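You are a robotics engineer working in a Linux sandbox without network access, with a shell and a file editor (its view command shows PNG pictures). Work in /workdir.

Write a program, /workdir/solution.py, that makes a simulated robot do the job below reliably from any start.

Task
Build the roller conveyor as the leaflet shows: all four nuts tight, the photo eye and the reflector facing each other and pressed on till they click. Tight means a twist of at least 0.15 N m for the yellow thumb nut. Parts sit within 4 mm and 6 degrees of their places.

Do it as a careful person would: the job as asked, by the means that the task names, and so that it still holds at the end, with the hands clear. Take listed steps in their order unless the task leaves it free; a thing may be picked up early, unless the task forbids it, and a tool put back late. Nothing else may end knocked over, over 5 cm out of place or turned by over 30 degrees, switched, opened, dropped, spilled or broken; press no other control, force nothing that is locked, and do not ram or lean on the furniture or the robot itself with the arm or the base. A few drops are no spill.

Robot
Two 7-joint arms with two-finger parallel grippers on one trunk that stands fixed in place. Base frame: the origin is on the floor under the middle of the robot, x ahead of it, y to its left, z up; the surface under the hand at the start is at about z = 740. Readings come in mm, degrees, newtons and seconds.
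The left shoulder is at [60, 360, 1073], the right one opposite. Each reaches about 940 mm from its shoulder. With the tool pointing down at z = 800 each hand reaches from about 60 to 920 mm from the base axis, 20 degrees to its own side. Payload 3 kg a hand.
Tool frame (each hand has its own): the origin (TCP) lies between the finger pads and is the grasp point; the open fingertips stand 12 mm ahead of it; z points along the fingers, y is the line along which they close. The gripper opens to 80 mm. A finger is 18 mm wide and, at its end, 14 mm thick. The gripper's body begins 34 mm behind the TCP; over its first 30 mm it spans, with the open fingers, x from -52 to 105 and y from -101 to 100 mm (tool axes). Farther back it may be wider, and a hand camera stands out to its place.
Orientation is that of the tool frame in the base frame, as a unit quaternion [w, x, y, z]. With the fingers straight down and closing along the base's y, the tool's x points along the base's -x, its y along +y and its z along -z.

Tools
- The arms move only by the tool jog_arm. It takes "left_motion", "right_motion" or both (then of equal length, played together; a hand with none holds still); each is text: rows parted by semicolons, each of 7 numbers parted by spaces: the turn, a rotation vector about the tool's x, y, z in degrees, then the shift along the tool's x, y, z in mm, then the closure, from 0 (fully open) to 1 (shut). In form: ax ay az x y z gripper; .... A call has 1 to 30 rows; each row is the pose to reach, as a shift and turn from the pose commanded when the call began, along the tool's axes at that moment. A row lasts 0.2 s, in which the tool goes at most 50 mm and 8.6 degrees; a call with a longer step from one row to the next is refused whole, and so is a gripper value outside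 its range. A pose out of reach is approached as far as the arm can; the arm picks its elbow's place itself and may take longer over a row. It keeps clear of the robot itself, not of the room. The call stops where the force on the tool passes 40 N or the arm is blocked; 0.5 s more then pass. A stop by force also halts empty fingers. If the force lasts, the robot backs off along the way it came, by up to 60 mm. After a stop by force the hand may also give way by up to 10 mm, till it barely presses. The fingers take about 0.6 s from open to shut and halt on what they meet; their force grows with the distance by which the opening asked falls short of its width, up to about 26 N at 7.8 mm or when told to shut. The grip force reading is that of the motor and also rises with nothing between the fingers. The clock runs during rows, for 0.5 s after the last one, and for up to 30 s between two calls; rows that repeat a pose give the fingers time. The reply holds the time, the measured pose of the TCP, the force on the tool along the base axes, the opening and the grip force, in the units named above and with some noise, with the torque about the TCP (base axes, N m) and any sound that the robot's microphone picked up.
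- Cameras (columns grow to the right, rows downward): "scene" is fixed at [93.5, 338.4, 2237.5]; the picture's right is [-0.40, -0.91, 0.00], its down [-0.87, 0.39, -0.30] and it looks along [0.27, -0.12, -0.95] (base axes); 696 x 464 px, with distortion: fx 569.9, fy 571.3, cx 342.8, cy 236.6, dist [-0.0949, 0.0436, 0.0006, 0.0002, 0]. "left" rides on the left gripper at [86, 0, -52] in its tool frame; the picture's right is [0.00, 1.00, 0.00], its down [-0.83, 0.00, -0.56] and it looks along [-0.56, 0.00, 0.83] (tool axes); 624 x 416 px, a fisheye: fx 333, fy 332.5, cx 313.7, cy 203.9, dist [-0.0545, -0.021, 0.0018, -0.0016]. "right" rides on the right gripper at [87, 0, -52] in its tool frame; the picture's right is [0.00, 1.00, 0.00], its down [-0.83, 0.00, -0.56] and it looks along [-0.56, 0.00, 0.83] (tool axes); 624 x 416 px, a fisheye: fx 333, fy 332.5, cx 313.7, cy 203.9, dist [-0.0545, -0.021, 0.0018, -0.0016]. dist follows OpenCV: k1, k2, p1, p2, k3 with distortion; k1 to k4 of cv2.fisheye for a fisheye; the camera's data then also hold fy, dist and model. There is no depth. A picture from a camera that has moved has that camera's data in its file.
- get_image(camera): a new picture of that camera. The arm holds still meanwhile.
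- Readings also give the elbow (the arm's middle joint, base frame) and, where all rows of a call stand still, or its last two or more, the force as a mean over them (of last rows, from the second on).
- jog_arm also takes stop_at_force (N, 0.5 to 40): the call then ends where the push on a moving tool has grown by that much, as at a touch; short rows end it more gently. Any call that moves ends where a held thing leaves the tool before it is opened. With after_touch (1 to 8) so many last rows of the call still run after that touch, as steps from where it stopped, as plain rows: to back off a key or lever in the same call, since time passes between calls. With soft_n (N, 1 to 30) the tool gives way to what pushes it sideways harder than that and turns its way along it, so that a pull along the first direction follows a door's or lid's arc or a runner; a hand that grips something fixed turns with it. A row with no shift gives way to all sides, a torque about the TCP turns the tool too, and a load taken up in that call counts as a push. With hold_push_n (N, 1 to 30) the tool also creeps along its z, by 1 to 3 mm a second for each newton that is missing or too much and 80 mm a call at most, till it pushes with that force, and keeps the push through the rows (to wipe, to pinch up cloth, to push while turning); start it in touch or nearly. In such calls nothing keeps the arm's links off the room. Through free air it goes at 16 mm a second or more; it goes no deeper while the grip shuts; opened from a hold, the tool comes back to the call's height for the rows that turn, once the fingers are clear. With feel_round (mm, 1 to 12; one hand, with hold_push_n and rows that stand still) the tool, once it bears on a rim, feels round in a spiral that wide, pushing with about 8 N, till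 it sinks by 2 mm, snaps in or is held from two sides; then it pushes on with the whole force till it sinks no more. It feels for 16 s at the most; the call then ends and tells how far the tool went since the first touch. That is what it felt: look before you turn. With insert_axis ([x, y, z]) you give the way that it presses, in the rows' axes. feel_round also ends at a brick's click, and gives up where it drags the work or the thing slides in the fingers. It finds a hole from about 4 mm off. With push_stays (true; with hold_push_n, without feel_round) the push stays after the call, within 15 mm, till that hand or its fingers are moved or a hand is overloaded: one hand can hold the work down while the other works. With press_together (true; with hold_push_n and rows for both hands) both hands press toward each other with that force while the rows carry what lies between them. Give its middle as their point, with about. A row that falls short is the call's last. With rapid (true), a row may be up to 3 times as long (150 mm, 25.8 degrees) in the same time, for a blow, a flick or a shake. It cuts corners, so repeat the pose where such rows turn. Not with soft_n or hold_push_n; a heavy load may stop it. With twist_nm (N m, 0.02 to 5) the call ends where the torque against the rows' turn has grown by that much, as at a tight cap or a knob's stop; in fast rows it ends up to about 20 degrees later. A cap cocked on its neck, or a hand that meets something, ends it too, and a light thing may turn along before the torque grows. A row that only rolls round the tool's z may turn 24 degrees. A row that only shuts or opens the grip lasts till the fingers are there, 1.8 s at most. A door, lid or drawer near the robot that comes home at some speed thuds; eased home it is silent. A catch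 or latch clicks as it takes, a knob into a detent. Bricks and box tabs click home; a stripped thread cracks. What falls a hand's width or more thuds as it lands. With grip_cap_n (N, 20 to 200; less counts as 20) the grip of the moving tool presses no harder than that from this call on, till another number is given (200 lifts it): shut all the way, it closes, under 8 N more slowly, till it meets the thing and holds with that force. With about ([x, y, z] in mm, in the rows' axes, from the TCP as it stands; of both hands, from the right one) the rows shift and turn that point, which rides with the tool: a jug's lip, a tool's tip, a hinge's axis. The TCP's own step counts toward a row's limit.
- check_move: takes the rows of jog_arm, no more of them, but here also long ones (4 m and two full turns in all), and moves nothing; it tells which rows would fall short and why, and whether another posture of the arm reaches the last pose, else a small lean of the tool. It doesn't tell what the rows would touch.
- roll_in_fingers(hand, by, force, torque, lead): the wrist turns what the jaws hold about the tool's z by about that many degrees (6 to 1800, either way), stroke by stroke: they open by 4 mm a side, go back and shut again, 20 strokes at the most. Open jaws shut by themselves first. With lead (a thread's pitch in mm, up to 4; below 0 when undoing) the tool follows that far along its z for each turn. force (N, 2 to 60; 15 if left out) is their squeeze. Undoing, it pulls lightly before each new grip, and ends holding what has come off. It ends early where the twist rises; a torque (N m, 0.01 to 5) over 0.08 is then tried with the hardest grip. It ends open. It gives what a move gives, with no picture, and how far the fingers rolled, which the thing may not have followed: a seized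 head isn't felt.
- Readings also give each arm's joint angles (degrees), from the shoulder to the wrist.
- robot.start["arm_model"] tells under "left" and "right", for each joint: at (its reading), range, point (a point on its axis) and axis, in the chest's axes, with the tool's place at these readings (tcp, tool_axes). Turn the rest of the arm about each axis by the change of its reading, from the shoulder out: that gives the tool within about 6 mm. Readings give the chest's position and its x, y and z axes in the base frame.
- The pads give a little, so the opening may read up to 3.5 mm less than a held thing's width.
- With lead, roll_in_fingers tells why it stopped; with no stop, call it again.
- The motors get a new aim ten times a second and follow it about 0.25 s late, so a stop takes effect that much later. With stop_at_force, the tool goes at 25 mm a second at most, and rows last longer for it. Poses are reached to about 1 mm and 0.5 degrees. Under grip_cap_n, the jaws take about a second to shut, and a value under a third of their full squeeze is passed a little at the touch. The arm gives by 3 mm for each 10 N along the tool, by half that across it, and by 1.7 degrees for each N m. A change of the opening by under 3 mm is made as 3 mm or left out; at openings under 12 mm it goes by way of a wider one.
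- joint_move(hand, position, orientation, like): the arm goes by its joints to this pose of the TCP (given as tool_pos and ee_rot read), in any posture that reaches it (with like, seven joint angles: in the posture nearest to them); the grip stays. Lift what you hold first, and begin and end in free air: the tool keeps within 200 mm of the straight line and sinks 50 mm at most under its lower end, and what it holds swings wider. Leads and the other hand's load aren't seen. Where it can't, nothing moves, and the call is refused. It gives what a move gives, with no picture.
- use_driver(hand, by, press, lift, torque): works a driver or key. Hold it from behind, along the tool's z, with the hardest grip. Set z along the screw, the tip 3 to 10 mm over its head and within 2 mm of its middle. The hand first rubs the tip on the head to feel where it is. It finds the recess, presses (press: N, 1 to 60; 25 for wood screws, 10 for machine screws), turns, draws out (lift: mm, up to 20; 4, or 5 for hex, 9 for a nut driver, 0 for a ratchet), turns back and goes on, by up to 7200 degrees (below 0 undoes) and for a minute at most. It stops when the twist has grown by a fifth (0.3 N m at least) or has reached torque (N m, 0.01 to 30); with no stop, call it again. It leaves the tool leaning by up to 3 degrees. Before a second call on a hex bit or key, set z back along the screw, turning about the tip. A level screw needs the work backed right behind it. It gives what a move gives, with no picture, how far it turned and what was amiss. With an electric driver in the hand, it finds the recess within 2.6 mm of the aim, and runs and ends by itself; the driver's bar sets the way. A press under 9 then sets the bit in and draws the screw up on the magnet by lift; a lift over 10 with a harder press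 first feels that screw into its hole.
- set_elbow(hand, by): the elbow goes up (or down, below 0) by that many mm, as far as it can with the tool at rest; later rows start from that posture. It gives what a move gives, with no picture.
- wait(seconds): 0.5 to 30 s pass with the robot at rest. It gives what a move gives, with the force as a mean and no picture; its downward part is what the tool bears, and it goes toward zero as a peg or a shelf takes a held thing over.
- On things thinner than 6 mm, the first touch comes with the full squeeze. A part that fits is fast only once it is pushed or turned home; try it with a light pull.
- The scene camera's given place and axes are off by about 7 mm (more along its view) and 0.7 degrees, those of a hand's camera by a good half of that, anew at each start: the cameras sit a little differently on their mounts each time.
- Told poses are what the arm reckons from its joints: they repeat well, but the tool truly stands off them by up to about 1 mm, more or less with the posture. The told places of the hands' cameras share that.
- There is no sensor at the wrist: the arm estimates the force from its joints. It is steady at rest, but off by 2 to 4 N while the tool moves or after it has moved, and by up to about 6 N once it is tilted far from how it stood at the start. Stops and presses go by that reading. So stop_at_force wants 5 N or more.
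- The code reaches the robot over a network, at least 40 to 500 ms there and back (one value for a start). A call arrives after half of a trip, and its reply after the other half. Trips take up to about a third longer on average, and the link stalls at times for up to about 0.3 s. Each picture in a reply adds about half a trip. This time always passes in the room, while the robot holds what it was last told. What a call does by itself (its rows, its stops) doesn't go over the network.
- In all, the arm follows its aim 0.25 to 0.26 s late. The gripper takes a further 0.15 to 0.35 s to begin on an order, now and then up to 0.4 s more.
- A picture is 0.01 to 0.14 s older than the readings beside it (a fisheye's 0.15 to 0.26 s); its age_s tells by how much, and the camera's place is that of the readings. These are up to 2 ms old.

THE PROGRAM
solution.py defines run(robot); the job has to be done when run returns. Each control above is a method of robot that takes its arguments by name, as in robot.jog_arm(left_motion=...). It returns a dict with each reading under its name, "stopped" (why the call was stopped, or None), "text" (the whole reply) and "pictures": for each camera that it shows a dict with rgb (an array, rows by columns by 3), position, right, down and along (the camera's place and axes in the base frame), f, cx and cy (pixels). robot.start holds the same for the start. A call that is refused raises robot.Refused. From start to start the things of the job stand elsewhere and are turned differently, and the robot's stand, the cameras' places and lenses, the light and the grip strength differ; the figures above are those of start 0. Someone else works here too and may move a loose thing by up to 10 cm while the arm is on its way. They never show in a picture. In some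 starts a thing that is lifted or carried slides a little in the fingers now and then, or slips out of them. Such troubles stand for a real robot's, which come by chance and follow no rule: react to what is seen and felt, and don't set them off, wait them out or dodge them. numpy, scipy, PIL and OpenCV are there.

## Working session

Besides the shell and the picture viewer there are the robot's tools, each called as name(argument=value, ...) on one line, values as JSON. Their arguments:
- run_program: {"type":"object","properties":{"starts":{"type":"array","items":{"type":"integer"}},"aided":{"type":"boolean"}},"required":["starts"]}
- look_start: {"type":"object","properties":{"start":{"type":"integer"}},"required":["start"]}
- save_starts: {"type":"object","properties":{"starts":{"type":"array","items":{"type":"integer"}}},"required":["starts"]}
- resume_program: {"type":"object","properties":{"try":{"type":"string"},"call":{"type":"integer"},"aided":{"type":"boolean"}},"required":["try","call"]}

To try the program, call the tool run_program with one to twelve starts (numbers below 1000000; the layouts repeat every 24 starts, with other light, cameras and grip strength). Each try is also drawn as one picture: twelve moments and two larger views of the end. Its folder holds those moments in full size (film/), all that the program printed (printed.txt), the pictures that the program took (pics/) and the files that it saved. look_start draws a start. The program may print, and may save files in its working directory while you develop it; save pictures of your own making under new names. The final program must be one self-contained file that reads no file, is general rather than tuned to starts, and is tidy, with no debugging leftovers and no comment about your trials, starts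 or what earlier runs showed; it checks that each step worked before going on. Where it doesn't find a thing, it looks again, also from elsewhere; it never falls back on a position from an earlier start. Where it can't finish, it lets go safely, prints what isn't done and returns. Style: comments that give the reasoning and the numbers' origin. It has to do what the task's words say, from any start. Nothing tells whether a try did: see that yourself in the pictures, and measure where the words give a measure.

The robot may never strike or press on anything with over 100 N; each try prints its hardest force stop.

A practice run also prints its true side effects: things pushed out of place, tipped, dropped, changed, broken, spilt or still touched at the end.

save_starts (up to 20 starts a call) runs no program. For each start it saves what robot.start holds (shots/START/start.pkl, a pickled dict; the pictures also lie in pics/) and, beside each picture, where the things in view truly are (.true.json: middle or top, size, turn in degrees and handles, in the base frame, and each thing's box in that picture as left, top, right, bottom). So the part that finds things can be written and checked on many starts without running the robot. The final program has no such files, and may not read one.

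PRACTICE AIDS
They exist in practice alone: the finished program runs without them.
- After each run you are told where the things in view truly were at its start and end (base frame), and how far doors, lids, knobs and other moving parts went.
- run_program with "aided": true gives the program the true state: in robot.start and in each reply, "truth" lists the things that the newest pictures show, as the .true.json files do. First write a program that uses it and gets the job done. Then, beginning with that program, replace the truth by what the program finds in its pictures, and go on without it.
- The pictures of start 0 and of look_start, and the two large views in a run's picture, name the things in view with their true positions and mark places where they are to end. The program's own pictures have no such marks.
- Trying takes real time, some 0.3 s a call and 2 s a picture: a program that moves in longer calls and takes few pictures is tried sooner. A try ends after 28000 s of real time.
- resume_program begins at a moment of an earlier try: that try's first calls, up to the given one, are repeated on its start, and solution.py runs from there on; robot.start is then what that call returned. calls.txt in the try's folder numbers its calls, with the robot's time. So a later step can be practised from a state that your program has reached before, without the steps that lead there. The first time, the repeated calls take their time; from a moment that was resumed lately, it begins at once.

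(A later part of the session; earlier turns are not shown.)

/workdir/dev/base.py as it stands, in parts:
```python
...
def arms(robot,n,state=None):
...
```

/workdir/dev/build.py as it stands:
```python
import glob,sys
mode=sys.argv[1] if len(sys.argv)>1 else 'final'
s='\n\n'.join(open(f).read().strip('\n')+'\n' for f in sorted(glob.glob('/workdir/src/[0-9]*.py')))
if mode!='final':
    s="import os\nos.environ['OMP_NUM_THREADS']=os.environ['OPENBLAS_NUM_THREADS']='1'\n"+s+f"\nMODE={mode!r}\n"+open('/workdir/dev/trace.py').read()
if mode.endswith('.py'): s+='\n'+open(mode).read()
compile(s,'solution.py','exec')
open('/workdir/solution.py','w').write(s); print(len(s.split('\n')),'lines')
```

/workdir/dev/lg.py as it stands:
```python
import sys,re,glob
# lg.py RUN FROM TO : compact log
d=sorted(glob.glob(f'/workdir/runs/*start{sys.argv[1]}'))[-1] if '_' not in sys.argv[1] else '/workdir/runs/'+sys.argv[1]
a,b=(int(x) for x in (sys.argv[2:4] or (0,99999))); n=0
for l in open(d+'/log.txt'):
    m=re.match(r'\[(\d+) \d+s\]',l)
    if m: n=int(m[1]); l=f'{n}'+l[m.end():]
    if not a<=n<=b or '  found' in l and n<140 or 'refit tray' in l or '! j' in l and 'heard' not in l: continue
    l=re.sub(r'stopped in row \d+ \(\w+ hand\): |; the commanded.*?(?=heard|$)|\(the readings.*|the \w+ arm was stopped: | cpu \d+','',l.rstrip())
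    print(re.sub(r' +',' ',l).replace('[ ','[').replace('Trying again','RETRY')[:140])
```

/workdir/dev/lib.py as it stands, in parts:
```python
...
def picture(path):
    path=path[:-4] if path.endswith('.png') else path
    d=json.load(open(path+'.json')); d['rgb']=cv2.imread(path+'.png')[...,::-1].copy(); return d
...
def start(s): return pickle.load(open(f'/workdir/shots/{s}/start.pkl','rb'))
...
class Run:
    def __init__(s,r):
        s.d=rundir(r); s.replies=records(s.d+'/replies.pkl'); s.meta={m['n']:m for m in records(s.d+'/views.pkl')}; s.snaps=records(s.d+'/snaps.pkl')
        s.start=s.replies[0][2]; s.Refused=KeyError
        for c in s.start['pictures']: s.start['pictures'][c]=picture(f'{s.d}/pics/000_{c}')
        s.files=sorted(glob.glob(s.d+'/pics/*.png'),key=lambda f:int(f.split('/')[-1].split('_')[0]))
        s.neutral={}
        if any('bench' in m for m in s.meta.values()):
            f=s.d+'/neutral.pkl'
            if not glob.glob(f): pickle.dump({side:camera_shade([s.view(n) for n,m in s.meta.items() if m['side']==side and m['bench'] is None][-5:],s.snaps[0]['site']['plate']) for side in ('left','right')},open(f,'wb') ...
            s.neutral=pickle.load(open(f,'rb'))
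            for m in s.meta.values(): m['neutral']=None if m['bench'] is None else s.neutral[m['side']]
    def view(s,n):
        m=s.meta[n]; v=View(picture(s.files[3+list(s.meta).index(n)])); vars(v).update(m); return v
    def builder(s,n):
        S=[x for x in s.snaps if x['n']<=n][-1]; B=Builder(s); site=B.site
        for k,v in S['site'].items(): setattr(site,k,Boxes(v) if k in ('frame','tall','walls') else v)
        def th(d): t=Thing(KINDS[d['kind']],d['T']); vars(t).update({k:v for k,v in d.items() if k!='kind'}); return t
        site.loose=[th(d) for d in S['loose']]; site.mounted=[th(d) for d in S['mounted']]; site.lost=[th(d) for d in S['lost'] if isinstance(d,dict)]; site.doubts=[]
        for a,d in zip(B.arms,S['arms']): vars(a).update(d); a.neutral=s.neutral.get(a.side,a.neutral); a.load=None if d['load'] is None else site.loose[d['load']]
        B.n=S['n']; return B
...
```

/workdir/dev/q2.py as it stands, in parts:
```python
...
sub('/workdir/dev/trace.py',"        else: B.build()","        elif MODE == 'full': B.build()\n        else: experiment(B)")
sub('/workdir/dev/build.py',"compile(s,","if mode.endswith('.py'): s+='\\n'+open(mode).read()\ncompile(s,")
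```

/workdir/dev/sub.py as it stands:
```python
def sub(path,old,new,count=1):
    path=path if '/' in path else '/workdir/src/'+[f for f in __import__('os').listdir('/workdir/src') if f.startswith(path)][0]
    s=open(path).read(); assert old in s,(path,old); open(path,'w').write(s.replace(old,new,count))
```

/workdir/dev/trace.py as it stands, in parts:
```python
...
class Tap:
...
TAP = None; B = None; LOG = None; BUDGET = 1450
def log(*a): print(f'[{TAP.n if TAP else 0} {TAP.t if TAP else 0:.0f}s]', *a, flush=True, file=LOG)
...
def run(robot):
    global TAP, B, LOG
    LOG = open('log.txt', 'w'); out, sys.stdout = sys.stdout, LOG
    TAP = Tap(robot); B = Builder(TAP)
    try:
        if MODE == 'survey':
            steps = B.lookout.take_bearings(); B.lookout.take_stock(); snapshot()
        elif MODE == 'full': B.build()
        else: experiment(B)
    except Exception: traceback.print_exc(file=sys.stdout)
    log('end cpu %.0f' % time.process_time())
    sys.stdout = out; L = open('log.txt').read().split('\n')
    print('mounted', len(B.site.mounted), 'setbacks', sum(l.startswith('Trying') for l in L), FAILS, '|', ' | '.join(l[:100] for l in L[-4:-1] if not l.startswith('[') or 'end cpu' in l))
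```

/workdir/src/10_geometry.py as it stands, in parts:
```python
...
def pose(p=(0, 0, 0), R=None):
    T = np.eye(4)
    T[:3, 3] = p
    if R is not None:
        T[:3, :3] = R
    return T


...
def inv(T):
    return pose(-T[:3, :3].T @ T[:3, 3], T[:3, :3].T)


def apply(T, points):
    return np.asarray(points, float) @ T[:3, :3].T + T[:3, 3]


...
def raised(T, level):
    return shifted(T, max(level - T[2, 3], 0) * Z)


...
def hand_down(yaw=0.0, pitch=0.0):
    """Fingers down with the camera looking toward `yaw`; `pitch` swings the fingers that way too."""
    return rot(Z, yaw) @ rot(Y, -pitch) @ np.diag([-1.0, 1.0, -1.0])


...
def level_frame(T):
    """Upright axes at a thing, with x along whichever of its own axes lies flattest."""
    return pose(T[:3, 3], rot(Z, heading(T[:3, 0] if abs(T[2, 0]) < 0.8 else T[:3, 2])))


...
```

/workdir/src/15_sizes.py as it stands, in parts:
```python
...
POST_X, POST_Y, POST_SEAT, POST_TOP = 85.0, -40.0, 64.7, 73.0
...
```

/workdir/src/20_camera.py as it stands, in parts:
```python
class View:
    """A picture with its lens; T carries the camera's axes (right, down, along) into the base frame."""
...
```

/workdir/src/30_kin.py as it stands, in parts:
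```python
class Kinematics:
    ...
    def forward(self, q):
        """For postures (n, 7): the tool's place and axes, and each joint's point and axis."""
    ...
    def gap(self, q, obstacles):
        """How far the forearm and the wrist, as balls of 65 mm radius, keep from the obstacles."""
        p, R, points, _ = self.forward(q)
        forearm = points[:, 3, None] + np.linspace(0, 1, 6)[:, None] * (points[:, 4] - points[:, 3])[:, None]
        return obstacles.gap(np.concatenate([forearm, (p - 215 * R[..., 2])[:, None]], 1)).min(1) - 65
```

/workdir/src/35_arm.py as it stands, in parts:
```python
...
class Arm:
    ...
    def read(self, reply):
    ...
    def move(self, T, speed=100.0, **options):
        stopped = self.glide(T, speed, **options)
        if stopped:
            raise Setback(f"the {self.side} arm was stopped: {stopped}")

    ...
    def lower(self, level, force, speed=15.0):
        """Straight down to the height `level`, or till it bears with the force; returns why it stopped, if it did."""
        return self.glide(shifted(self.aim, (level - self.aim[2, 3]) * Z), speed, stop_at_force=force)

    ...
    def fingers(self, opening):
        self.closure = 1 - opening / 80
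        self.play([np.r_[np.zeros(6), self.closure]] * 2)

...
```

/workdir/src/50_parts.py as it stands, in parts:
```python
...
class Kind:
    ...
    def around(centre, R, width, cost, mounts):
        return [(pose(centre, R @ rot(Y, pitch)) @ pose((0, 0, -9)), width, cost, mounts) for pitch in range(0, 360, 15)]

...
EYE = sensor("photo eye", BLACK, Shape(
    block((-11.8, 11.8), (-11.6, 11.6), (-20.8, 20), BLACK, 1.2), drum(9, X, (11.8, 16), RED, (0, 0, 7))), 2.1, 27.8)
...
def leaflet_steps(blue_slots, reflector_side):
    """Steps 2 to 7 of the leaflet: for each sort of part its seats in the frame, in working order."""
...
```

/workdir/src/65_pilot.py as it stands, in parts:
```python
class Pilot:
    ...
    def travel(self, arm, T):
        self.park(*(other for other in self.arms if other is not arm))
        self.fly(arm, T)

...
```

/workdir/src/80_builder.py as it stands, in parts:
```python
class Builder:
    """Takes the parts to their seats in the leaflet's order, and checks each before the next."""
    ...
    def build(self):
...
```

View /workdir/runs/026_start59/film.png

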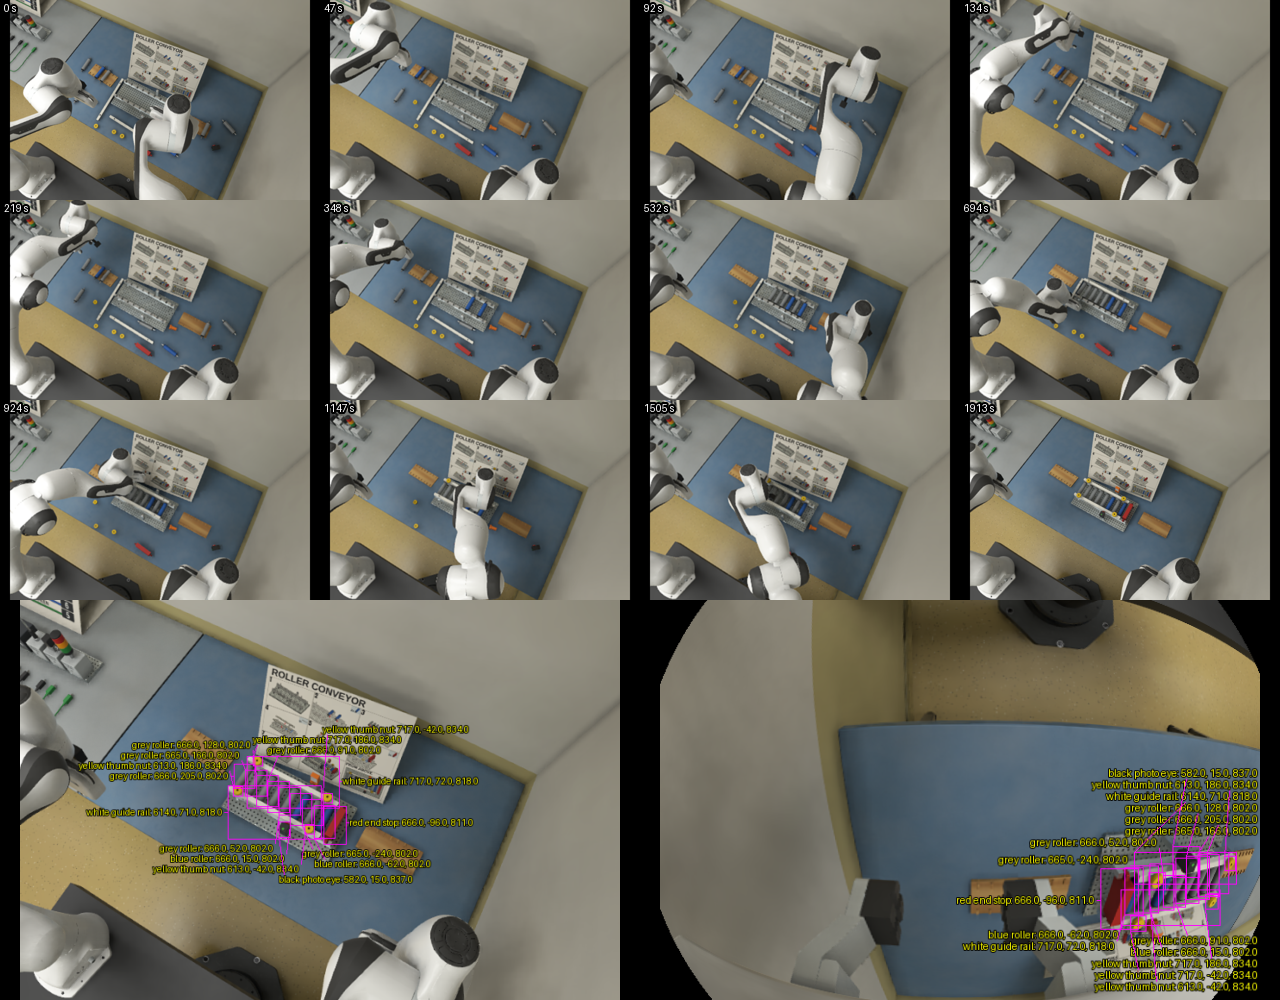

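```bash
cd /workdir; cat runs/026_start59/printed.txt | head -20; python dev/lg.py 58 130 2000 | grep -v "seat\|  load\| load" | head -190
```

```text
mounted 17 setbacks 0 [] | [711 1913s] end cpu 60
140 insert True [0.5 -0.2 -0.3] F [0.3 0.3 4.8]
145 PICK right blue roller (850,-401,751) -> (664,-160,802) lean 8 cost 0.9
167 insert True [0.4 0.5 -1.1] F [-0.3 0.2 3.3]
172 PICK right grey roller (642,-474,751) -> (664,-46,802) lean 0 cost 0.5
192 insert True [-0. 0.1 -0.4] F [0.6 -0.9 3.7]
197 PICK left grey roller (541,377,751) -> (664,-122,802) lean 0 cost 0.5
217 insert True [0.1 -0.2 -0.3] F [1.1 0. 1.5]
222 PICK left grey roller (674,263,759) -> (664,-8,802) lean 0 cost 1.2
241 insert True [0.7 -0.3 -0.2] F [0.7 -0.8 2.6]
246 PUSH right grey roller (693,-299,759) [38.2 -7.9 0. ] lean 10 cost 2.1
262 PICK right grey roller (726,-307,759) -> (664,30,802) lean 0 cost 1.1
283 insert True [0.2 -0.1 -0.5] F [1.1 0.2 2.2]
288 PUSH right grey roller (701,-257,759) [-14.1 -66.5 0. ] lean 14 cost 2.7
302 refit grey roller (688,-320,759) [-0.1 2.4 0.3] 2.1
302 PICK right grey roller (688,-318,759) -> (664,68,802) lean 0 cost 1.2
320 insert True [-0. 0.3 -0.2] F [-1.6 0. 3.2]
325 PUSH left grey roller (668,179,751) [52.6 6.6 0. ] lean 10 cost 3.9
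341 PICK left grey roller (718,186,751) -> (664,106,802) lean 8 cost 2.1
362 insert True [0.1 0. 0. ] F [2.2 0.7 1.8] stop
367 PICK right guide rail (496,-82,748) -> (716,-27,818) lean 0 cost 0.6
384 frame not registered
386 insert True [-0.2 -0.4 -1.6] F [0.6 -0.8 1.2]
391 PICK right photo eye (570,-289,752) -> (559,241,752) lean 0 cost 0.0
401 put down at (559,241,752)
416 refit photo eye (559,241,752) [0.1 1.9 -0. ] 0.1
416 PUSH right guide rail (560,-96,748) [-0.2 -103. 0. ] lean 20 cost 5.5
421 refit guide rail (560,-96,748) [-1.2 1.4 -0.1] 0.1
424 gone guide rail (559,-95,748)
RETRY: the guide rail does not lie as it did
436 found guide rail (560,-95,748) 90 up [0. 0. 1.] 0.83
436 missing {}
436 PUSH right guide rail (560,-95,748) [-0. -123. 0.] lean 20 cost 7.3
443 gone guide rail (559,-95,748)
RETRY: the guide rail does not lie as it did
455 found guide rail (560,-96,747) 90 up [0. 0. 1.] 0.83
455 missing {}
455 PUSH left guide rail (560,-96,747) [-0. -123. 0.] lean 30 cost 10.5
473 PICK right guide rail (561,-215,748) -> (612,-27,818) lean 0 cost 2.3
493 insert True [-0. -0.1 -1.4] F [-0.4 -0.8 3. ]
498 PICK left thumb nut (515,152,748) -> (716,87,834) lean 0 cost 0.0
520 insert True [0.8 -1. 5.4] F [6.6 -3. -1.5]
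523 ! roll_in_fingers the twist at the wrist rose to the torque asked for
533 twist 0.17
534 ! roll_in_fingers the twist at the wrist rose to the torque asked for
544 twist 0.19
544 tight True (716,86,842)
549 PICK right thumb nut (433,136,748) -> (716,-141,834) lean 0 cost 0.0
574 insert True [0.5 -1. 4.5] F [-0.1 -2.4 2.1]
577 ! roll_in_fingers the twist at the wrist rose to the torque asked for
587 twist 0.35
587 tight True (717,-142,840)
592 PICK left thumb nut (772,207,748) -> (612,87,834) lean 0 cost 0.0
599 refit thumb nut (772,207,748) [1.2 3.7 0. ] 0.0
618 insert True [0.7 -0.9 5.7] F [4.1 -4.2 -0.9]
621 ! roll_in_fingers the twist at the wrist rose to the torque asked for
631 twist 0.43
631 tight True (613,87,843)
636 PICK left thumb nut (443,274,748) -> (612,-141,834) lean 0 cost 0.3
640 refit thumb nut (443,274,748) [0.2 1.6 0. ] 0.0
657 insert True [1.8 -0.7 5.5] F [7.9 -6.3 -2.5]
660 ! roll_in_fingers the twist at the wrist rose to the torque asked for
670 twist 0.31
670 tight True (613,-142,842)
675 PICK right end stop (534,-460,764) -> (664,-194,812) lean 0 cost 0.2
694 insert True [0.3 -0.4 -1.2] F [-0.9 -0.9 7.1]
699 PICK right reflector (413,-168,752) -> (749,-84,837) lean 45 cost 4.8
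716 frame not registered
719 insert False [0.7 0.4 6.8] F [-0.5 0.3 -0.6] stop
723 frame not registered
726 insert False [0.7 -0.1 6.9] F [-0.5 1.3 -0.8] stop
730 frame not registered
733 insert False [-0.1 -0.1 6.8] F [-0.7 0.9 -0.3] stop
737 frame not registered
741 insert False [0.5 -0.7 7. ] F [-0.2 0.1 0.6] stop
745 frame not registered
749 insert False [0.1 -0.1 7. ] F [-0.6 1.1 -0.5] stop
753 frame not registered
757 insert False [0.4 -0. 6.9] F [-0.3 0.3 0.9] stop
761 frame not registered
768 insert False [0. -0.7 5.1] F [-2.6 -0.2 -1.6] stop
772 frame not registered
778 insert False [0.7 -0.4 7.1] F [-0.3 0.6 0.2] stop
780 put down at (484,-44,752)
804 found reflector (485,-44,752) -0 up [-0. -1. 0.] 0.91
804 missing {}
804 PUSH right reflector (485,-44,752) [-53. 0.1 0. ] lean 0 cost 3.3
811 gone reflector (485,-44,752)
RETRY: the reflector does not lie as it did
828 rejected reflector (464,-96,752) 0.64
828 missing {'reflector': 1}
837 rejected reflector (464,-96,752) 0.64
837 missing {'reflector': 1}
848 rejected reflector (464,-96,752) 0.64
848 missing {'reflector': 1}
857 rejected reflector (464,-96,752) 0.66
857 missing {'reflector': 1}
860 found reflector (466,-96,752) 176 up [-0. 1. 0.] 0.90
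860 missing {}
860 PICK left reflector (466,-96,752) -> (484,16,752) lean 0 cost 8.0
872 put down at (484,16,752)
885 PICK right reflector (484,16,752) -> (749,-84,837) lean 45 cost 5.3
906 frame not registered
913 insert False [0.9 -0.2 7. ] F [0.1 0.8 -0.2] stop
917 frame not registered
921 insert False [0.2 0.2 7. ] F [-0.6 0.8 0.1] stop
925 frame not registered
929 insert False [0.5 0.2 6.8] F [-0.5 -0.3 -1. ] stop
933 frame not registered
937 insert False [0.6 0.2 7.2] F [-0.4 0.2 0.4] stop
941 frame not registered
944 insert False [0.3 -0.2 7. ] F [0.2 0.1 0.2] stop
948 frame not registered
953 insert False [-0.1 0.4 7.2] F [-0.6 1.1 -0.8] stop
957 frame not registered
962 ! jog_arm heard: snap
962 insert True [-0.2 -1. -1.9] F [-10.6 -3.6 19.8]
967 PICK left photo eye (559,244,752) -> (484,-44,752) lean 0 cost 4.7
979 put down at (484,-44,752)
993 PICK right photo eye (483,-45,752) -> (579,-84,837) lean 45 cost 4.1
1013 frame not registered
1015 insert False [-0.2 0.2 7. ] F [0. 0.1 -0.4] stop
1019 frame not registered
1022 insert False [-0. 0.4 7. ] F [-0.5 0.6 0.4] stop
1026 frame not registered
1029 ! jog_arm heard: snap
1029 insert True [-0.2 -1.4 -2.1] F [-7.3 -1.2 23.4]
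1036 end
```

```bash
cd /workdir; for s in 49 52 59; do echo == $s; python dev/lg.py $s 130 2000 | awk '/PICK.*end stop/{p=1} /RETRY/||p' | head -70; done
```

```text
== 49
RETRY: there is no room to push the grey roller
690 PICK right end stop (730,-161,764) -> (615,-145,812) lean 15 cost 1.7
706 frame not registered
706 load [-0.6 0.1 -0. ] [0. 0. 0.]
713 insert True [-0.2 -0.7 -0.7] F [-2.6 -1. 0.2] stop
718 seat end stop [0.9 -0.7 -1.5] [0.3 -0.1 -0. ] 0.93
718 PICK right reflector (544,-319,752) -> (700,-35,837) lean 30 cost 4.8
736 frame not registered
736 load [-0.1 0.1 0.1] [-0. -0.1 0. ]
738 insert False [0.4 0.2 7.4] F [0.5 0.2 -1. ] stop
742 frame not registered
742 load [-0.1 0. 0.1] [-0. -0.1 0. ]
751 insert False [-0.3 -0.1 6.5] F [1.6 0.3 -0.7] stop
755 frame not registered
755 load [-0.1 0. -0. ] [-0. -0.1 -0. ]
763 insert False [0. -0.4 7.3] F [1.6 0.1 -1.2] stop
767 frame not registered
767 load [-0. 0. 0.] [-0. -0.1 -0. ]
773 ! jog_arm heard: snap
773 insert True [-0.8 0.4 -0.3] F [-8.2 -2.7 24.7]
778 seat reflector [-0.6 -0.6 -0.8] [0. 0.5 0.2] 0.90
778 PICK right photo eye (499,-230,752) -> (530,-35,837) lean 45 cost 7.3
797 load [-0.9 0.1 -0.6] [0. 0.1 -0. ]
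799 insert False [-0.1 -0.4 6.6] F [0.5 -1.4 0.9] stop
803 load [-0.4 0. 0. ] [0. 0. -0.]
806 insert False [0.4 0.3 9.4] F [0.2 -0.6 0.5] stop
810 load [-0.1 0. 0.1] [0. -0. -0.]
816 ! jog_arm heard: snap
816 insert True [-0.2 0.8 -0.9] F [-9.8 -0.6 29.2]
821 seat photo eye [-0.4 -0.2 -1. ] [0.4 -0.1 0.7] 0.94
823 end
== 52
631 PICK right end stop (298,-334,764) -> (335,5,764) lean 30 cost 3.7
RETRY: stopped (right hand): the arm was blocked (forearm on something outside)
644 found end stop (299,-334,764) 71 up [0. 0. 1.] 0.97
644 missing {}
644 PICK right end stop (299,-334,764) -> (335,5,764) lean 30 cost 5.7
656 put down at (335,5,764)
662 load [-0.2 0.6 0.4] [0.1 0.1 0.1]
669 PICK right end stop (336,6,764) -> (515,-145,812) lean 0 cost 1.3
686 load [0. 0.6 0.5] [0.1 0.1 0.1]
689 insert True [0.5 -0.2 -1.3] F [-2. -2.6 9.3]
694 seat end stop [0.4 0.2 -1.4] [0.3 0.2 -0.1] 0.96
694 PICK right reflector (686,-209,752) -> (335,5,752) lean 0 cost 4.3
705 put down at (335,5,752)
711 load [0.1 0.7 0.1] [0. 0. 0.1]
718 PICK right reflector (335,6,752) -> (600,-35,837) lean 45 cost 4.3
735 frame not registered
735 load [0.5 0.5 0.3] [0. -0.1 0. ]
738 insert False [0.1 -1. 6.2] F [-0.5 -2.5 0. ] stop
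742 frame not registered
742 load [0.1 0.2 -0.1] [0. -0. 0.]
746 insert False [0.4 -0. 7.8] F [0.5 -1.3 1.2] stop
750 frame not registered
750 load [0.1 0.1 -0.1] [0. -0. 0.]
757 ! jog_arm heard: snap
757 insert True [-0.2 -0.7 -0.8] F [-7.1 -5. 25.2]
762 seat reflector [0. -0.9 -0.4] [0.3 0.2 0.2] 0.82
762 PICK right photo eye (357,-468,752) -> (430,-35,837) lean 45 cost 5.2
781 frame not registered
781 load [-0. 0.4 -0.1] [0. -0. 0.]
784 ! jog_arm heard: snap
784 insert True [-0.2 -1.3 -0.9] F [-3.7 -5.6 20.3]
789 seat photo eye [0. -0.1 -0.8] [0.9 0.2 -0.2] 0.91
791 end
== 59
620 PICK right end stop (428,-74,764) -> (665,-96,812) lean 0 cost 0.2
638 load [-0.6 -0.3 -0.1] [-0.1 -0.1 0. ]
642 insert True [0.5 -0.8 -1.3] F [-1.5 -3.5 6.4]
647 seat end stop [1. 0. -1.2] [-0. 0.4 -0.1] 0.99
647 PICK right reflector (615,-160,752) -> (750,14,837) lean 45 cost 4.6
664 frame not registered
664 load [0.2 -0.2 0.1] [0. -0. -0.]
671 ! jog_arm heard: snap
671 insert True [0.1 -0.5 -0.8] F [-6.8 -2.2 19.9]
676 seat reflector [-0.6 -1.1 -0.5] [0.9 0.3 0.1] 0.86
676 PICK right photo eye (632,-420,752) -> (580,15,837) lean 45 cost 7.2
699 frame not registered
699 load [-0.2 -0.3 -0.2] [-0. -0. -0.]
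704 ! jog_arm heard: snap
704 insert True [0.2 -0.8 -1.1] F [-6.4 -5.6 24.5]
709 seat photo eye [-0.7 -0.4 -0.9] [0.6 0. 0.2] 0.94
711 end
```

```bash
cd /workdir; head -5 runs/026_start59/calls.txt | cut -c1-200; tail -3 runs/026_start59/calls.txt | cut -c1-200; sed -n 632,645p runs/026_start52/calls.txt | cut -c1-260; ls dev view | head -120 | tr '\n' ' '
```

```text
1 1.8 s joint_move
2 3.6 s joint_move
3 5.8 s joint_move
4 8.0 s joint_move
5 9.4 s wait
709 1907.5 s get_image
710 1910.3 s joint_move
711 1912.8 s joint_move
632 1471.2 s jog_arm
633 1473.5 s joint_move
634 1476.4 s joint_move
635 1478.7 s joint_move
636 1479.8 s jog_arm
637 1480.8 s wait
638 1480.9 s get_image
639 1481.8 s joint_move
640 1482.9 s wait
641 1483.0 s get_image
642 1485.8 s joint_move
643 1486.9 s wait
644 1486.9 s get_image
645 1490.0 s jog_arm
dev: __pycache__ aims.py base.py build.py c1.py c2.py cal0.pkl calib.pkl calib.py cam.py d1.py e1.py e2.py g1.py lg.py lib.py m1.py m2.py m3.py m4.py m5.py mkw.py mont.py mv.py p1.py p2.py plates.pkl q.py q2.py reg.py shades.pkl state0.pkl sub.py survey_prog.py t1.py t10.py t11.py t12.py t13.py t14.py t15.py t2.py t3.py t4.py t5.py t6.py t7.py t8.py t9.py tk.py top.py trace.py truth.py v1.py views0.pkl views1.pkl w2.pkl worlds.pkl  view: a.png b.png leaf.png sc0.png sc1.png surv.png 
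```

```bash
cd /workdir; cat > dev/q.py <<'E'
exec(open('/workdir/dev/lib.py').read())
R=Run(52); B=R.builder(631); a=B.arms[1]
print('bench',B.site.bench[0][:3,3],B.site.bench[1])
for n in range(630,658):
    name,args,o=R.replies[n]
    if isinstance(o,dict) and 'right_elbow' in o:
        q=np.array(o['right_joint angles']); p,_,pts,_=a.kin.forward(q[None])
        print(n,name,args.get('position',''),np.round(args.get('like',[])),'|',o['right_tool_pos'],np.round(q),'elbow',o['right_elbow'],'wrist',pts[0,4],'gap',a.kin.gap(q[None],B.site.around(a)),o['stopped'],o['right_ft_force'])
print(R.replies[635][2]['text'])
E
OMP_NUM_THREADS=1 python dev/q.py 2>&1 | cut -c1-420
```

```text
bench [586.12   7.66 740.  ] [347. 599.   0.]
630 wait  [] | [462.7, -92.9, 902.6] [111.  22. -75. 139.  36.  40. 114.] elbow [84.8, -201.1, 1356.9] wrist [ 374.99 -108.7  1109.2 ] gap [295.92] None [-0.7, -0.4, -0.4]
632 jog_arm  [] | [463.1, -92.3, 941.3] [122.  27. -89. 138.  38.  48. 112.] elbow [52.0, -193.9, 1354.0] wrist [ 374.53 -105.08 1147.76] gap [314.66] None [0.3, -0.7, -0.9]
633 joint_move [322.142468613034, -210.62135672511639, 881.0099050143157] [ 91.  -5. -64. 152.  -1.  62.  48.] | [322.5, -210.8, 880.9] [ 90.  -5. -62. 152.  -2.  62.  48.] elbow [133.0, -350.0, 1390.9] wrist [ 357.98 -206.91 1103.14] gap [163.58] None [-1.6, 0.5, -0.9]
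634 joint_move [303.41325317610364, -318.3665256292949, 941.4600584516581] [ 60. -36. -38. 166. -41.  76. -17.] | [298.1, -300.3, 931.2] [ 63. -32. -40. 164. -35.  74.  -9.] elbow [57.0, -484.0, 1375.1] wrist [ 299.79 -269.58 1153.61] gap [29.67] stopped (right hand): the arm was blocked (forearm on something outside); the commanded pose is now the measured one [-0.8, 1.3, -1.6]
635 joint_move [346.363717221655, -310.44336640169314, 934.6490410040467] [ 14. -16.   0. 156.  -8.  66. -11.] | [346.6, -310.6, 934.7] [ 14. -16.   0. 156.  -8.  66. -11.] elbow [52.0, -361.9, 1398.9] wrist [ 352.12 -287.11 1157.87] gap [152.12] None [-2.0, 0.3, -0.9]
636 jog_arm  [] | [346.5, -310.8, 934.7] [ 14. -16.   0. 156.  -8.  66. -11.] elbow [50.8, -362.0, 1399.1] wrist [ 352.11 -287.68 1158.4 ] gap [151.84] None [-1.8, 0.4, -0.9]
637 wait  [] | [346.5, -310.8, 934.6] [ 14. -16.   0. 156.  -8.  66. -11.] elbow [50.8, -362.0, 1399.1] wrist [ 352.11 -287.68 1158.4 ] gap [151.84] None [-1.9, 0.3, -0.9]
639 joint_move [346.363717221655, -310.44336640169314, 934.6490410040467] [ 14. -16.   0. 156.  -8.  66. -11.] | [346.5, -310.8, 934.6] [ 14. -16.   0. 156.  -8.  66. -11.] elbow [50.8, -362.0, 1399.1] wrist [ 352.11 -287.68 1158.4 ] gap [151.84] None [-2.0, 0.4, -0.9]
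640 wait  [] | [346.5, -310.8, 934.6] [ 14. -16.   0. 156.  -8.  66. -11.] elbow [50.8, -362.0, 1399.1] wrist [ 352.11 -287.68 1158.4 ] gap [151.84] None [-1.9, 0.4, -0.9]
642 joint_move [353.8021414946444, -369.1571128283408, 930.4622531576011] [ -2. -22.   0. 162.  -1.  55. -91.] | [353.8, -369.1, 930.8] [ -1. -22.  -1. 162.  -1.  56. -91.] elbow [17.0, -361.0, 1397.1] wrist [ 325.59 -368.61 1153.57] gap [143.7] None [-1.4, -0.3, 0.0]
643 wait  [] | [353.9, -369.1, 930.7] [ -1. -22.  -1. 162.  -1.  56. -91.] elbow [17.0, -361.0, 1397.1] wrist [ 325.61 -368.14 1153.57] gap [144.32] None [-1.4, -0.3, -0.1]
645 jog_arm  [] | [386.0, -274.1, 930.7] [  7. -14.   6. 155.   6.  55. -81.] elbow [60.0, -351.1, 1399.1] wrist [ 359.7  -286.92 1153.76] gap [162.56] None [-0.8, -0.6, -0.7]
646 joint_move [352.1079661844351, -230.37127350161765, 892.0652795910121] [ 32.  -6.   0. 154. -22.  58. -22.] | [352.4, -230.2, 892.4] [ 29.  -6.   3. 154. -21.  58. -23.] elbow [101.0, -332.0, 1396.2] wrist [ 330.99 -187.16 1112.46] gap [181.87] None [-0.8, -0.8, -1.6]
647 jog_arm  [] | [304.4, -318.0, 891.9] [ 26. -20.  -4. 169. -29.  56. -27.] elbow [33.9, -380.1, 1397.9] wrist [ 278.58 -271.98 1110.66] gap [133.41] None [-2.4, 1.4, -1.1]
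648 jog_arm  [] | [303.8, -317.0, 891.7] [ 26. -20.  -4. 169. -29.  56. -26.] elbow [33.9, -380.1, 1397.9] wrist [ 278.27 -271.22 1110.67] gap [133.49] None [-1.8, 0.8, -1.2]
649 wait  [] | [303.8, -317.0, 891.7] [ 26. -20.  -4. 169. -29.  56. -26.] elbow [33.9, -380.1, 1397.9] wrist [ 278.27 -271.22 1110.67] gap [133.49] None [-1.8, 0.8, -1.2]
651 jog_arm  [] | [303.2, -317.5, 822.2] [ 24.  -3.  -4. 168. -37.  41. -18.] elbow [121.0, -339.9, 1392.9] wrist [ 288.28 -279.87 1043.46] gap [173.42] None [-1.5, 0.2, -0.6]
652 wait  [] | [303.4, -317.4, 822.2] [ 24.  -3.  -4. 168. -37.  41. -18.] elbow [119.9, -340.0, 1393.0] wrist [ 288.28 -279.87 1043.46] gap [173.42] None [-0.7, 0.2, -0.9]
654 jog_arm  [] | [303.8, -317.4, 807.3] [ 23.   1.  -5. 168. -39.  38. -15.] elbow [141.0, -332.0, 1387.9] wrist [ 292.17 -281.89 1029.15] gap [181.38] None [-1.3, 0.2, -0.4]
655 jog_arm  [] | [303.9, -317.2, 782.1] [ 23.   7.  -5. 166. -44.  34. -11.] elbow [174.9, -320.2, 1376.0] wrist [ 297.9  -285.16 1005.04] gap [193.9] None [-0.4, 1.1, -0.6]
656 jog_arm  [] | [303.8, -317.2, 782.2] [ 23.   7.  -5. 166. -44.  34. -11.] elbow [174.9, -320.2, 1376.0] wrist [ 297.9  -285.16 1005.04] gap [193.9] None [-0.4, 1.0, -0.6]
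657 jog_arm  [] | [303.0, -317.6, 802.0] [ 23.   2.  -4. 168. -40.  37. -14.] elbow [147.9, -330.0, 1386.1] wrist [ 292.07 -282.92 1023.88] gap [183.87] None [-1.7, 0.5, -2.7]
t: 1478.7
left_tool_pos: [379.9, 419.6, 1100.3]
left_ee_rot: [-0.087, -0.001, 0.996, 0.001]
left_ft_force: [1.0, 0.7, 2.1]
left_moment: [-0.09, -0.22, 0.18]
left_width: 37.4
left_grasp_force: 0.0
left_joint angles: [-9.4, -35.0, -0.1, 145.9, -1.8, 79.0, -9.0]
left_elbow: [-52.0, 341.9, 1378.9]
right_tool_pos: [346.6, -310.6, 934.7]
right_ee_rot: [-0.224, -0.252, 0.94, -0.06]
right_ft_force: [-2.0, 0.3, -0.9]
right_moment: [-0.19, -0.14, 0.22]
right_width: 51.1
right_grasp_force: 0.0
right_joint angles: [13.7, -16.1, 0.3, 156.2, -7.8, 66.1, -11.2]
right_elbow: [52.0, -361.9, 1398.9]
chest position: [-0.1, 0.1, 1073.0]
chest axes: [[1.0, 0.0, 0.0001], [0.0, 1.0, 0.0], [-0.0001, 0.0, 1.0]]
stops so far: 1
```

```bash
cd /workdir; cat dev/sub.py; python - <<'E'
s=open('/workdir/dev/trace.py').read()
s=s.replace("""    TAP = Tap(robot); B = Builder(TAP)
    try:
""","""    TAP = Tap(robot)
    if RESUME:
        g = dict(globals()); exec('import glob,json,re\\nnp.set_printoptions' + open('/workdir/dev/lib.py').read().split('np.set_printoptions')[1], g)
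        old = g['Run'](RESUME[0]); B = old.builder(RESUME[1]); TAP.n = RESUME[1]; open('origin.txt', 'w').write(old.d.split('/')[-1])
        for a in B.arms:
            a.robot = TAP
            if B.n != RESUME[1]: a.read(old.replies[RESUME[1]][2]); a.aim = a.T.copy(); a.load = None
        B.lookout.take_bearings = lambda: leaflet_steps([5, 7], 1)
        stock0 = B.lookout.take_stock; B.lookout.take_stock = lambda *a: a and stock0(*a)
    else: B = Builder(TAP)
    try:
""")
open('/workdir/dev/trace.py','w').write(s)
s=open('/workdir/dev/build.py').read()
s=s.replace('''f"\\nMODE={mode!r}\\n"''','''f"\\nMODE={mode!r}\\nRESUME={(sys.argv[2],int(sys.argv[3])) if len(sys.argv)>3 else None!r}\\n"''')
open('/workdir/dev/build.py','w').write(s)
s=open('/workdir/dev/lib.py').read()
s=s.replace("""        s.start=s.replies[0][2]; s.Refused=KeyError
        for c in s.start['pictures']: s.start['pictures'][c]=picture(f'{s.d}/pics/000_{c}')
""","""        s.start=s.replies[0][2]; s.Refused=KeyError
        if glob.glob(s.d+'/origin.txt'):
            o=Run(open(s.d+'/origin.txt').read()); s.start=o.start; n0=min([x['n'] for x in s.snaps]+[n-2 for n in s.meta]); s.replies=[None]*n0+s.replies
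        else:
            for c in s.start['pictures']: s.start['pictures'][c]=picture(f'{s.d}/pics/000_{c}')
""").replace("m=s.meta[n]; v=View(picture(s.files[3+list(s.meta).index(n)]))","m=s.meta[n]; v=View(picture(s.files[list(s.meta).index(n)-len(s.meta)]))")
open('/workdir/dev/lib.py','w').write(s)
E
cat > dev/x1.py <<'E'
def experiment(B):
    site=B.site; arm=B.arms[1]; P=site.plate
    eye=[t for t in site.loose if t.kind is EYE][0]; site.loose.remove(eye); eye.T=P@pose((-POST_X,POST_Y,POST_SEAT+21)); site.mounted.append(eye)
    top=apply(P,(-POST_X,POST_Y,POST_SEAT+41))
    def probe(name,yaw,spots,pitch=0):
        R=P[:3,:3]@hand_down(yaw,pitch); first=True
        for a,b in spots:
            # the eye's middle stands at (a, b) from the TCP, along the level hand axes
            L=level_frame(pose(R=P[:3,:3]@hand_down(yaw)))
            p=top-a*(P[:3,:3]@hand_down(yaw))[:,0]-b*(P[:3,:3]@hand_down(yaw))[:,1]
            H=pose(p+(0,0,-15 if pitch==0 else 22),R)
            if first: B.pilot.travel(arm,raised(H,930)); arm.fingers(0); first=False
            arm.move(H,100); arm.move(H,50)
            s=arm.lower(top[2]-88,6,12)
            E=inv(arm.T)@pose(top)
            log(name,(a,b),'pitch',pitch,'eye top in tool',E[:3,3],'drop %.1f'%(top[2]-arm.T[2,3]),'F',arm.force,(s or 'FREE')[-60:] if not s or 'as much' not in s else '')
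            arm.move(H,80)
        arm.move(raised(arm.aim,930))
    probe('back',0,[(-32,0),(-38,0),(-44,0),(-50,0),(-56,0),(-61,0),(-65,0),(-69,0)])
    probe('backy',0,[(-52,22),(-52,26),(-52,30),(-52,34),(-52,-26),(-52,-30),(-52,-34)])
    probe('side',0,[(-26,60),(-30,60),(-34,60),(-38,60),(-42,60),(-46,60),(-50,60),(-30,100),(-30,108),(-30,112),(-30,116),(-38,100),(-30,-100),(-30,-112),(-38,-60),(-42,-60)])
    probe('cam',180,[(a,0) for a in (40,50,60,70,80,90,96,102,108,114,118,122)])
    probe('camy',180,[(a,b) for a in (52,90) for b in (20,24,28,32,36,-20,-24,-28,-32,-36)])
    probe('camside',180,[(26,60),(30,60),(34,60),(38,60),(42,60),(46,60)])
E
python dev/build.py dev/x1.py 026_start59 709
```

```text
def sub(path,old,new,count=1):
    path=path if '/' in path else '/workdir/src/'+[f for f in __import__('os').listdir('/workdir/src') if f.startswith(path)][0]
    s=open(path).read(); assert old in s,(path,old); open(path,'w').write(s.replace(old,new,count))
2096 lines
```

resume_program(try="026_start59", call=709)

```text
start 59: the program crashed; ended at 1908 s after 0 calls; force stops 0; side effects: none; picture: runs/027_start59/film.png
truly, at the start (base frame, mm): grey roller middle [712.0, 518.0, 751.0], turned 93.0 degrees; grey roller middle [777.0, -441.0, 751.0], turned -23.0 degrees; grey roller middle [702.0, 358.0, 759.0], turned -94.0 degrees; grey roller middle [518.0, 429.0, 751.0], turned -89.0 degrees; grey roller middle [555.0, -20.0, 751.0], turned 1.0 degrees; blue roller middle [705.0, 402.0, 759.0], turned -94.0 degrees; grey roller middle [695.0, -325.0, 759.0], turned -90.0 degrees; blue roller middle [497.0, -204.0, 751.0], turned -9.0 degrees; white guide rail middle [494.0, 46.0, 748.0], turned -93.0 degrees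; white guide rail middle [592.0, 249.0, 748.0], turned -178.0 degrees; red end stop middle [428.0, -75.0, 764.0], turned 173.0 degrees; yellow thumb nut middle [436.0, 68.0, 748.0], turned 146.0 degrees; yellow thumb nut middle [434.0, 121.0, 748.0], turned 103.0 degrees; yellow thumb nut middle [412.0, 230.0, 748.0], turned 30.0 degrees; yellow thumb nut middle [530.0, 317.0, 748.0], turned 0.0 degrees; black photo eye middle [633.0, -419.0, 752.0], turned 125.0 degrees
truly, at the end (base frame, mm): grey roller middle [666.0, 52.0, 802.0], turned 90.0 degrees; grey roller middle [665.0, 166.0, 802.0], turned 90.0 degrees; grey roller middle [666.0, 91.0, 802.0], turned -90.0 degrees; grey roller middle [665.0, -24.0, 802.0], turned -90.0 degrees; grey roller middle [666.0, 205.0, 802.0], turned 90.0 degrees; blue roller middle [666.0, -62.0, 802.0], turned -90.0 degrees; grey roller middle [666.0, 128.0, 802.0], turned -90.0 degrees; blue roller middle [666.0, 15.0, 802.0], turned -90.0 degrees; white guide rail middle [717.0, 72.0, 818.0], turned -90.0 degrees; white guide rail middle [614.0, 71.0, 818.0], turned 90.0 degrees; red end stop middle [666.0, -96.0, 811.0], turned 90.0 degrees; yellow thumb nut middle [717.0, 186.0, 834.0], turned 81.0 degrees; yellow thumb nut middle [717.0, -42.0, 834.0], turned 36.0 degrees; yellow thumb nut middle [613.0, 186.0, 834.0], turned -18.0 degrees; yellow thumb nut middle [613.0, -42.0, 834.0], turned -65.0 degrees; black photo eye middle [582.0, 15.0, 837.0], turned -89.0 degrees
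Traceback (most recent call last):
  File "solution.py", line 2058, in run
    if B.n != RESUME[1]: a.read(old.replies[RESUME[1]][2]); a.aim = a.T.copy(); a.load = None
                         ~~~~~~^^^^^^^^^^^^^^^^^^^^^^^^^^^
  File "solution.py", line 430, in read
    w, x, y, z = reply[self.side + "_ee_rot"]
                 ~~~~~^^^^^^^^^^^^^^^^^^^^^^^
KeyError: 'left_ee_rot'
```

```bash
cd /workdir; python - <<'E'
exec(open('dev/sub.py').read())
sub('/workdir/dev/trace.py',"a.read(old.replies[RESUME[1]][2])","a.read([r[2] for r in old.replies[:RESUME[1] + 1] if r and 'left_ee_rot' in r[2]][-1])")
E
python dev/build.py dev/x1.py 026_start59 709
```

```text
2096 lines
```

resume_program(try="026_start59", call=709)

```text
start 59: the program ran to its end; ended at 2671 s after 335 calls; force stops 0; side effects: none; picture: runs/028_start59/film.png
truly, at the start (base frame, mm): grey roller middle [712.0, 518.0, 751.0], turned 93.0 degrees; grey roller middle [777.0, -441.0, 751.0], turned -23.0 degrees; grey roller middle [702.0, 358.0, 759.0], turned -94.0 degrees; grey roller middle [518.0, 429.0, 751.0], turned -89.0 degrees; grey roller middle [555.0, -20.0, 751.0], turned 1.0 degrees; blue roller middle [705.0, 402.0, 759.0], turned -94.0 degrees; grey roller middle [695.0, -325.0, 759.0], turned -90.0 degrees; blue roller middle [497.0, -204.0, 751.0], turned -9.0 degrees; white guide rail middle [494.0, 46.0, 748.0], turned -93.0 degrees; white guide rail middle [592.0, 249.0, 748.0], turned -178.0 degrees; red end stop middle [428.0, -75.0, 764.0], turned 173.0 degrees; yellow thumb nut middle [436.0, 68.0, 748.0], turned 146.0 degrees; yellow thumb nut middle [434.0, 121.0, 748.0], turned 103.0 degrees; yellow thumb nut middle [412.0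, 230.0, 748.0], turned 30.0 degrees; yellow thumb nut middle [530.0, 317.0, 748.0], turned 0.0 degrees; black photo eye middle [633.0, -419.0, 752.0], turned 125.0 degrees
truly, at the end (base frame, mm): grey roller middle [666.0, 52.0, 802.0], turned 90.0 degrees; grey roller middle [665.0, 166.0, 802.0], turned 90.0 degrees; grey roller middle [666.0, 91.0, 802.0], turned -90.0 degrees; grey roller middle [665.0, -24.0, 802.0], turned -90.0 degrees; grey roller middle [666.0, 205.0, 802.0], turned 90.0 degrees; blue roller middle [666.0, -62.0, 802.0], turned -90.0 degrees; grey roller middle [666.0, 128.0, 802.0], turned -90.0 degrees; blue roller middle [666.0, 15.0, 802.0], turned -90.0 degrees; white guide rail middle [717.0, 72.0, 818.0], turned -90.0 degrees; white guide rail middle [614.0, 71.0, 818.0], turned 90.0 degrees; red end stop middle [666.0, -96.0, 811.0], turned 90.0 degrees; yellow thumb nut middle [717.0, 186.0, 834.0], turned 81.0 degrees; yellow thumb nut middle [717.0, -42.0, 834.0], turned 36.0 degrees; yellow thumb nut middle [613.0, 186.0, 834.0], turned -18.0 degrees; yellow thumb nut middle [613.0, -42.0, 834.0], turned -65.0 degrees; black photo eye middle [582.0, 15.0, 837.0], turned -89.0 degrees
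mounted 17 setbacks 0 [] | [1044 2670s] end cpu 2
```

```bash
cd /workdir; cut -c1-170 runs/028_start59/log.txt | sed 's/eye top in tool//; s/pitch 0//; s/^\[[0-9 s]*\]//'
```

```text
 back (-32, 0)   [-31.21  -0.02 -45.12] drop 45.0 F [-0.4 -1.2  0.6] 
 back (-38, 0)   [-37.7   -0.43 -45.25] drop 45.1 F [ 1.7 -0.3 -1. ] 
 back (-44, 0)   [-43.8   -0.34 -45.17] drop 45.0 F [-0.3  0.9  2. ] 
 back (-50, 0)   [-50.5    0.85 -45.5 ] drop 45.4 F [ 1.2 -0.5  0.9] 
 back (-56, 0)   [-55.4   -0.96 -45.42] drop 45.2 F [ 1.3 -0.2 -0.2] 
 back (-61, 0)   [-60.4   -0.47 -45.34] drop 45.1 F [ 1.7 -0.2  1.4] 
 back (-65, 0)   [-64.76   0.32 -88.19] drop 87.8 F [0.6 0.1 2.3] FREE
 back (-69, 0)   [-68.86  -0.39 -88.51] drop 88.1 F [ 0.6  0.4 -0.9] FREE
 backy (-52, 22)   [-51.45  21.74 -45.3 ] drop 45.1 F [1.2 1.  2.4] 
 backy (-52, 26)   [-51.76  25.64 -45.3 ] drop 45.1 F [1.4 0.3 0.8] 
 backy (-52, 30)   [-52.42  29.64 -88.31] drop 88.0 F [ 0.  -0.6 -0.1] FREE
 backy (-52, 34)   [-52.02  33.44 -88.21] drop 87.9 F [1.2 0.2 0.7] FREE
 backy (-52, -26)   [-51.65 -26.46 -45.3 ] drop 45.1 F [ 0.9 -0.2  0.4] 
 backy (-52, -30)   [-51.5  -29.96 -88.51] drop 88.2 F [ 1.8 -0.8  1. ] FREE
 backy (-52, -34)   [-51.59 -33.46 -88.61] drop 88.3 F [ 1.  -1.4  1.3] FREE
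 side (-26, 60)   [-25.97  59.66 -34.38] drop 34.4 F [ 1.7 -0.3  0.5] 
 side (-30, 60)   [-30.48  60.33 -61.27] drop 61.7 F [-0.4  0.1  0.2] 
 side (-34, 60)   [-34.96  60.53 -87.42] drop 87.8 F [1.7 1.1 1.6] FREE
 side (-38, 60)   [-38.96  60.62 -87.1 ] drop 87.5 F [-0.5  1.1  0.4] FREE
 side (-42, 60)   [-43.26  60.41 -87.78] drop 88.2 F [ 0.1 -1.2  1.6] FREE
 side (-46, 60)   [-47.06  59.8  -87.37] drop 87.8 F [1.  0.9 0.4] FREE
 side (-50, 60)   [-50.33  59.55 -88.  ] drop 87.9 F [ 0.3 -1.   0.4] FREE
 side (-30, 100)   [-30.01 100.19 -88.06] drop 88.0 F [-0.3 -0.4  0.8] FREE
 side (-30, 108)   [-30.43 107.69 -88.06] drop 88.0 F [1.3 0.7 1.8] FREE
 side (-30, 112)   [-30.83 112.18 -88.26] drop 88.2 F [2.  0.4 2. ] FREE
 side (-30, 116)   [-30.04 116.19 -88.06] drop 88.0 F [ 0.9 -0.7  1.7] FREE
 side (-38, 100)   [-38.01 100.07 -87.67] drop 87.6 F [1.3 1.1 2.1] FREE
 side (-30, -100)   [-31.68 -99.95 -46.23] drop 46.9 F [ 0.2 -0.6  0.9] 
 side (-30, -112)   [ -29.23 -111.49  -87.44] drop 87.0 F [ 1.4  1.3 -0.2] FREE
 side (-38, -60)   [-37.78 -60.13 -85.35] drop 85.7 F [-0.2  0.   5.3] FREE
 side (-42, -60)   [-41.45 -59.66 -87.44] drop 87.2 F [ 1.7  0.4 -0.3] FREE
 cam (40, 0)   [ 39.75  -0.53 -80.22] drop 80.3 F [1.4 0.9 2.1] 
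 cam (50, 0)   [ 50.7    0.15 -75.89] drop 76.3 F [1.6 0.6 1.2] 
 cam (60, 0)   [ 59.52  -1.16 -72.38] drop 72.5 F [ 1.5 -1.2  1.8] 
 cam (70, 0)   [ 70.26   0.03 -58.64] drop 59.2 F [ 1.3 -0.4  1.6] 
 cam (80, 0)   [ 80.6    0.15 -51.91] drop 52.4 F [ 1.  -1.5  1.8] 
 cam (90, 0)   [ 90.98   0.27 -49.37] drop 50.1 F [-0.2  0.5  1. ] 
 cam (96, 0)   [ 95.78  -0.23 -49.4 ] drop 49.6 F [ 0.3 -0.3  1.3] 
 cam (102, 0)   [102.89   0.94 -49.27] drop 50.3 F [ 1.  -0.6  0.4] 
 cam (108, 0)   [108.28  -0.89 -49.2 ] drop 50.5 F [ 2.9 -0.2  0.3] 
 cam (114, 0)   [114.68  -0.55 -58.3 ] drop 58.3 F [1.  0.1 0.6] 
 cam (118, 0)   [117.58  -0.9  -62.99] drop 63.0 F [ 0.5 -1.4  1.4] 
 cam (122, 0)   [122.11  -0.85 -87.94] drop 87.7 F [ 1.4 -0.3  1.8] FREE
 camy (52, 20)   [ 51.89  19.97 -85.42] drop 85.8 F [3.9 1.2 4.9] FREE
 camy (52, 24)   [ 52.17  24.08 -85.63] drop 86.0 F [ 3.2 -0.1  5.1] FREE
 camy (52, 28)   [ 51.74  27.6  -85.6 ] drop 85.9 F [ 1.6 -1.5  4.9] FREE
 camy (52, 32)   [ 51.67  31.5  -85.91] drop 86.2 F [1.8 0.1 5. ] FREE
 camy (52, 36)   [ 52.12  35.48 -85.75] drop 86.1 F [ 3.2 -0.6  4.9] FREE
 camy (52, -20)   [ 51.49 -20.02 -85.75] drop 86.2 F [ 1.2 -0.3  6.3] FREE
 camy (52, -24)   [ 52.3  -24.15 -85.58] drop 86.1 F [ 3.1 -0.1  5.2] FREE
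 camy (52, -28)   [ 52.09 -27.65 -85.38] drop 85.9 F [3.8 0.  5.4] FREE
 camy (52, -32)   [ 52.48 -31.48 -85.14] drop 85.6 F [2.5 0.  6.5] FREE
 camy (52, -36)   [ 52.69 -35.01 -67.45] drop 67.7 F [1.5 2.6 0.4] 
 camy (90, 20)   [ 90.66  19.09 -49.47] drop 50.7 F [1.3 0.3 1.8] 
 camy (90, 24)   [ 89.78  23.4  -49.3 ] drop 49.7 F [1.  0.3 0.6] 
 camy (90, 28)   [ 90.3   27.71 -88.46] drop 88.1 F [2.3 1.  0.8] FREE
 camy (90, 32)   [ 90.63  31.51 -88.06] drop 87.7 F [ 2.  -0.5  0.3] FREE
 camy (90, 36)   [ 89.78  36.09 -88.06] drop 87.7 F [1.9 0.4 1.5] FREE
 camy (90, -20)   [ 90.56 -20.79 -49.37] drop 50.5 F [ 1.3 -0.1  1.1] 
 camy (90, -24)   [ 91.1  -23.71 -49.93] drop 51.3 F [ 2.9 -0.4  0.4] 
 camy (90, -28)   [ 90.05 -28.13 -88.27] drop 88.4 F [ 1.6 -0.3  1.8] FREE
 camy (90, -32)   [ 90.43 -32.03 -87.68] drop 87.8 F [1.6 0.1 0.8] FREE
 camy (90, -36)   [ 90.22 -36.13 -87.49] drop 87.6 F [ 0.6 -1.5  0.7] FREE
 camside (26, 60)   [ 26.32  60.71 -34.88] drop 35.3 F [1.6 0.5 3. ] 
 camside (30, 60)   [ 30.77  59.54 -56.2 ] drop 56.5 F [-0.5  0.   1.8] 
 camside (34, 60)   [ 34.23  60.27 -87.16] drop 87.4 F [1.6 0.6 1.1] FREE
 camside (38, 60)   [ 37.93  60.25 -87.46] drop 87.7 F [ 1.9 -1.1 -0.5] FREE
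 camside (42, 60)   [ 42.03  60.54 -87.55] drop 87.8 F [1.4 0.  1.2] FREE
 camside (46, 60)   [ 46.03  60.22 -87.56] drop 87.8 F [0.3 1.2 0.7] FREE
 end cpu 2
```

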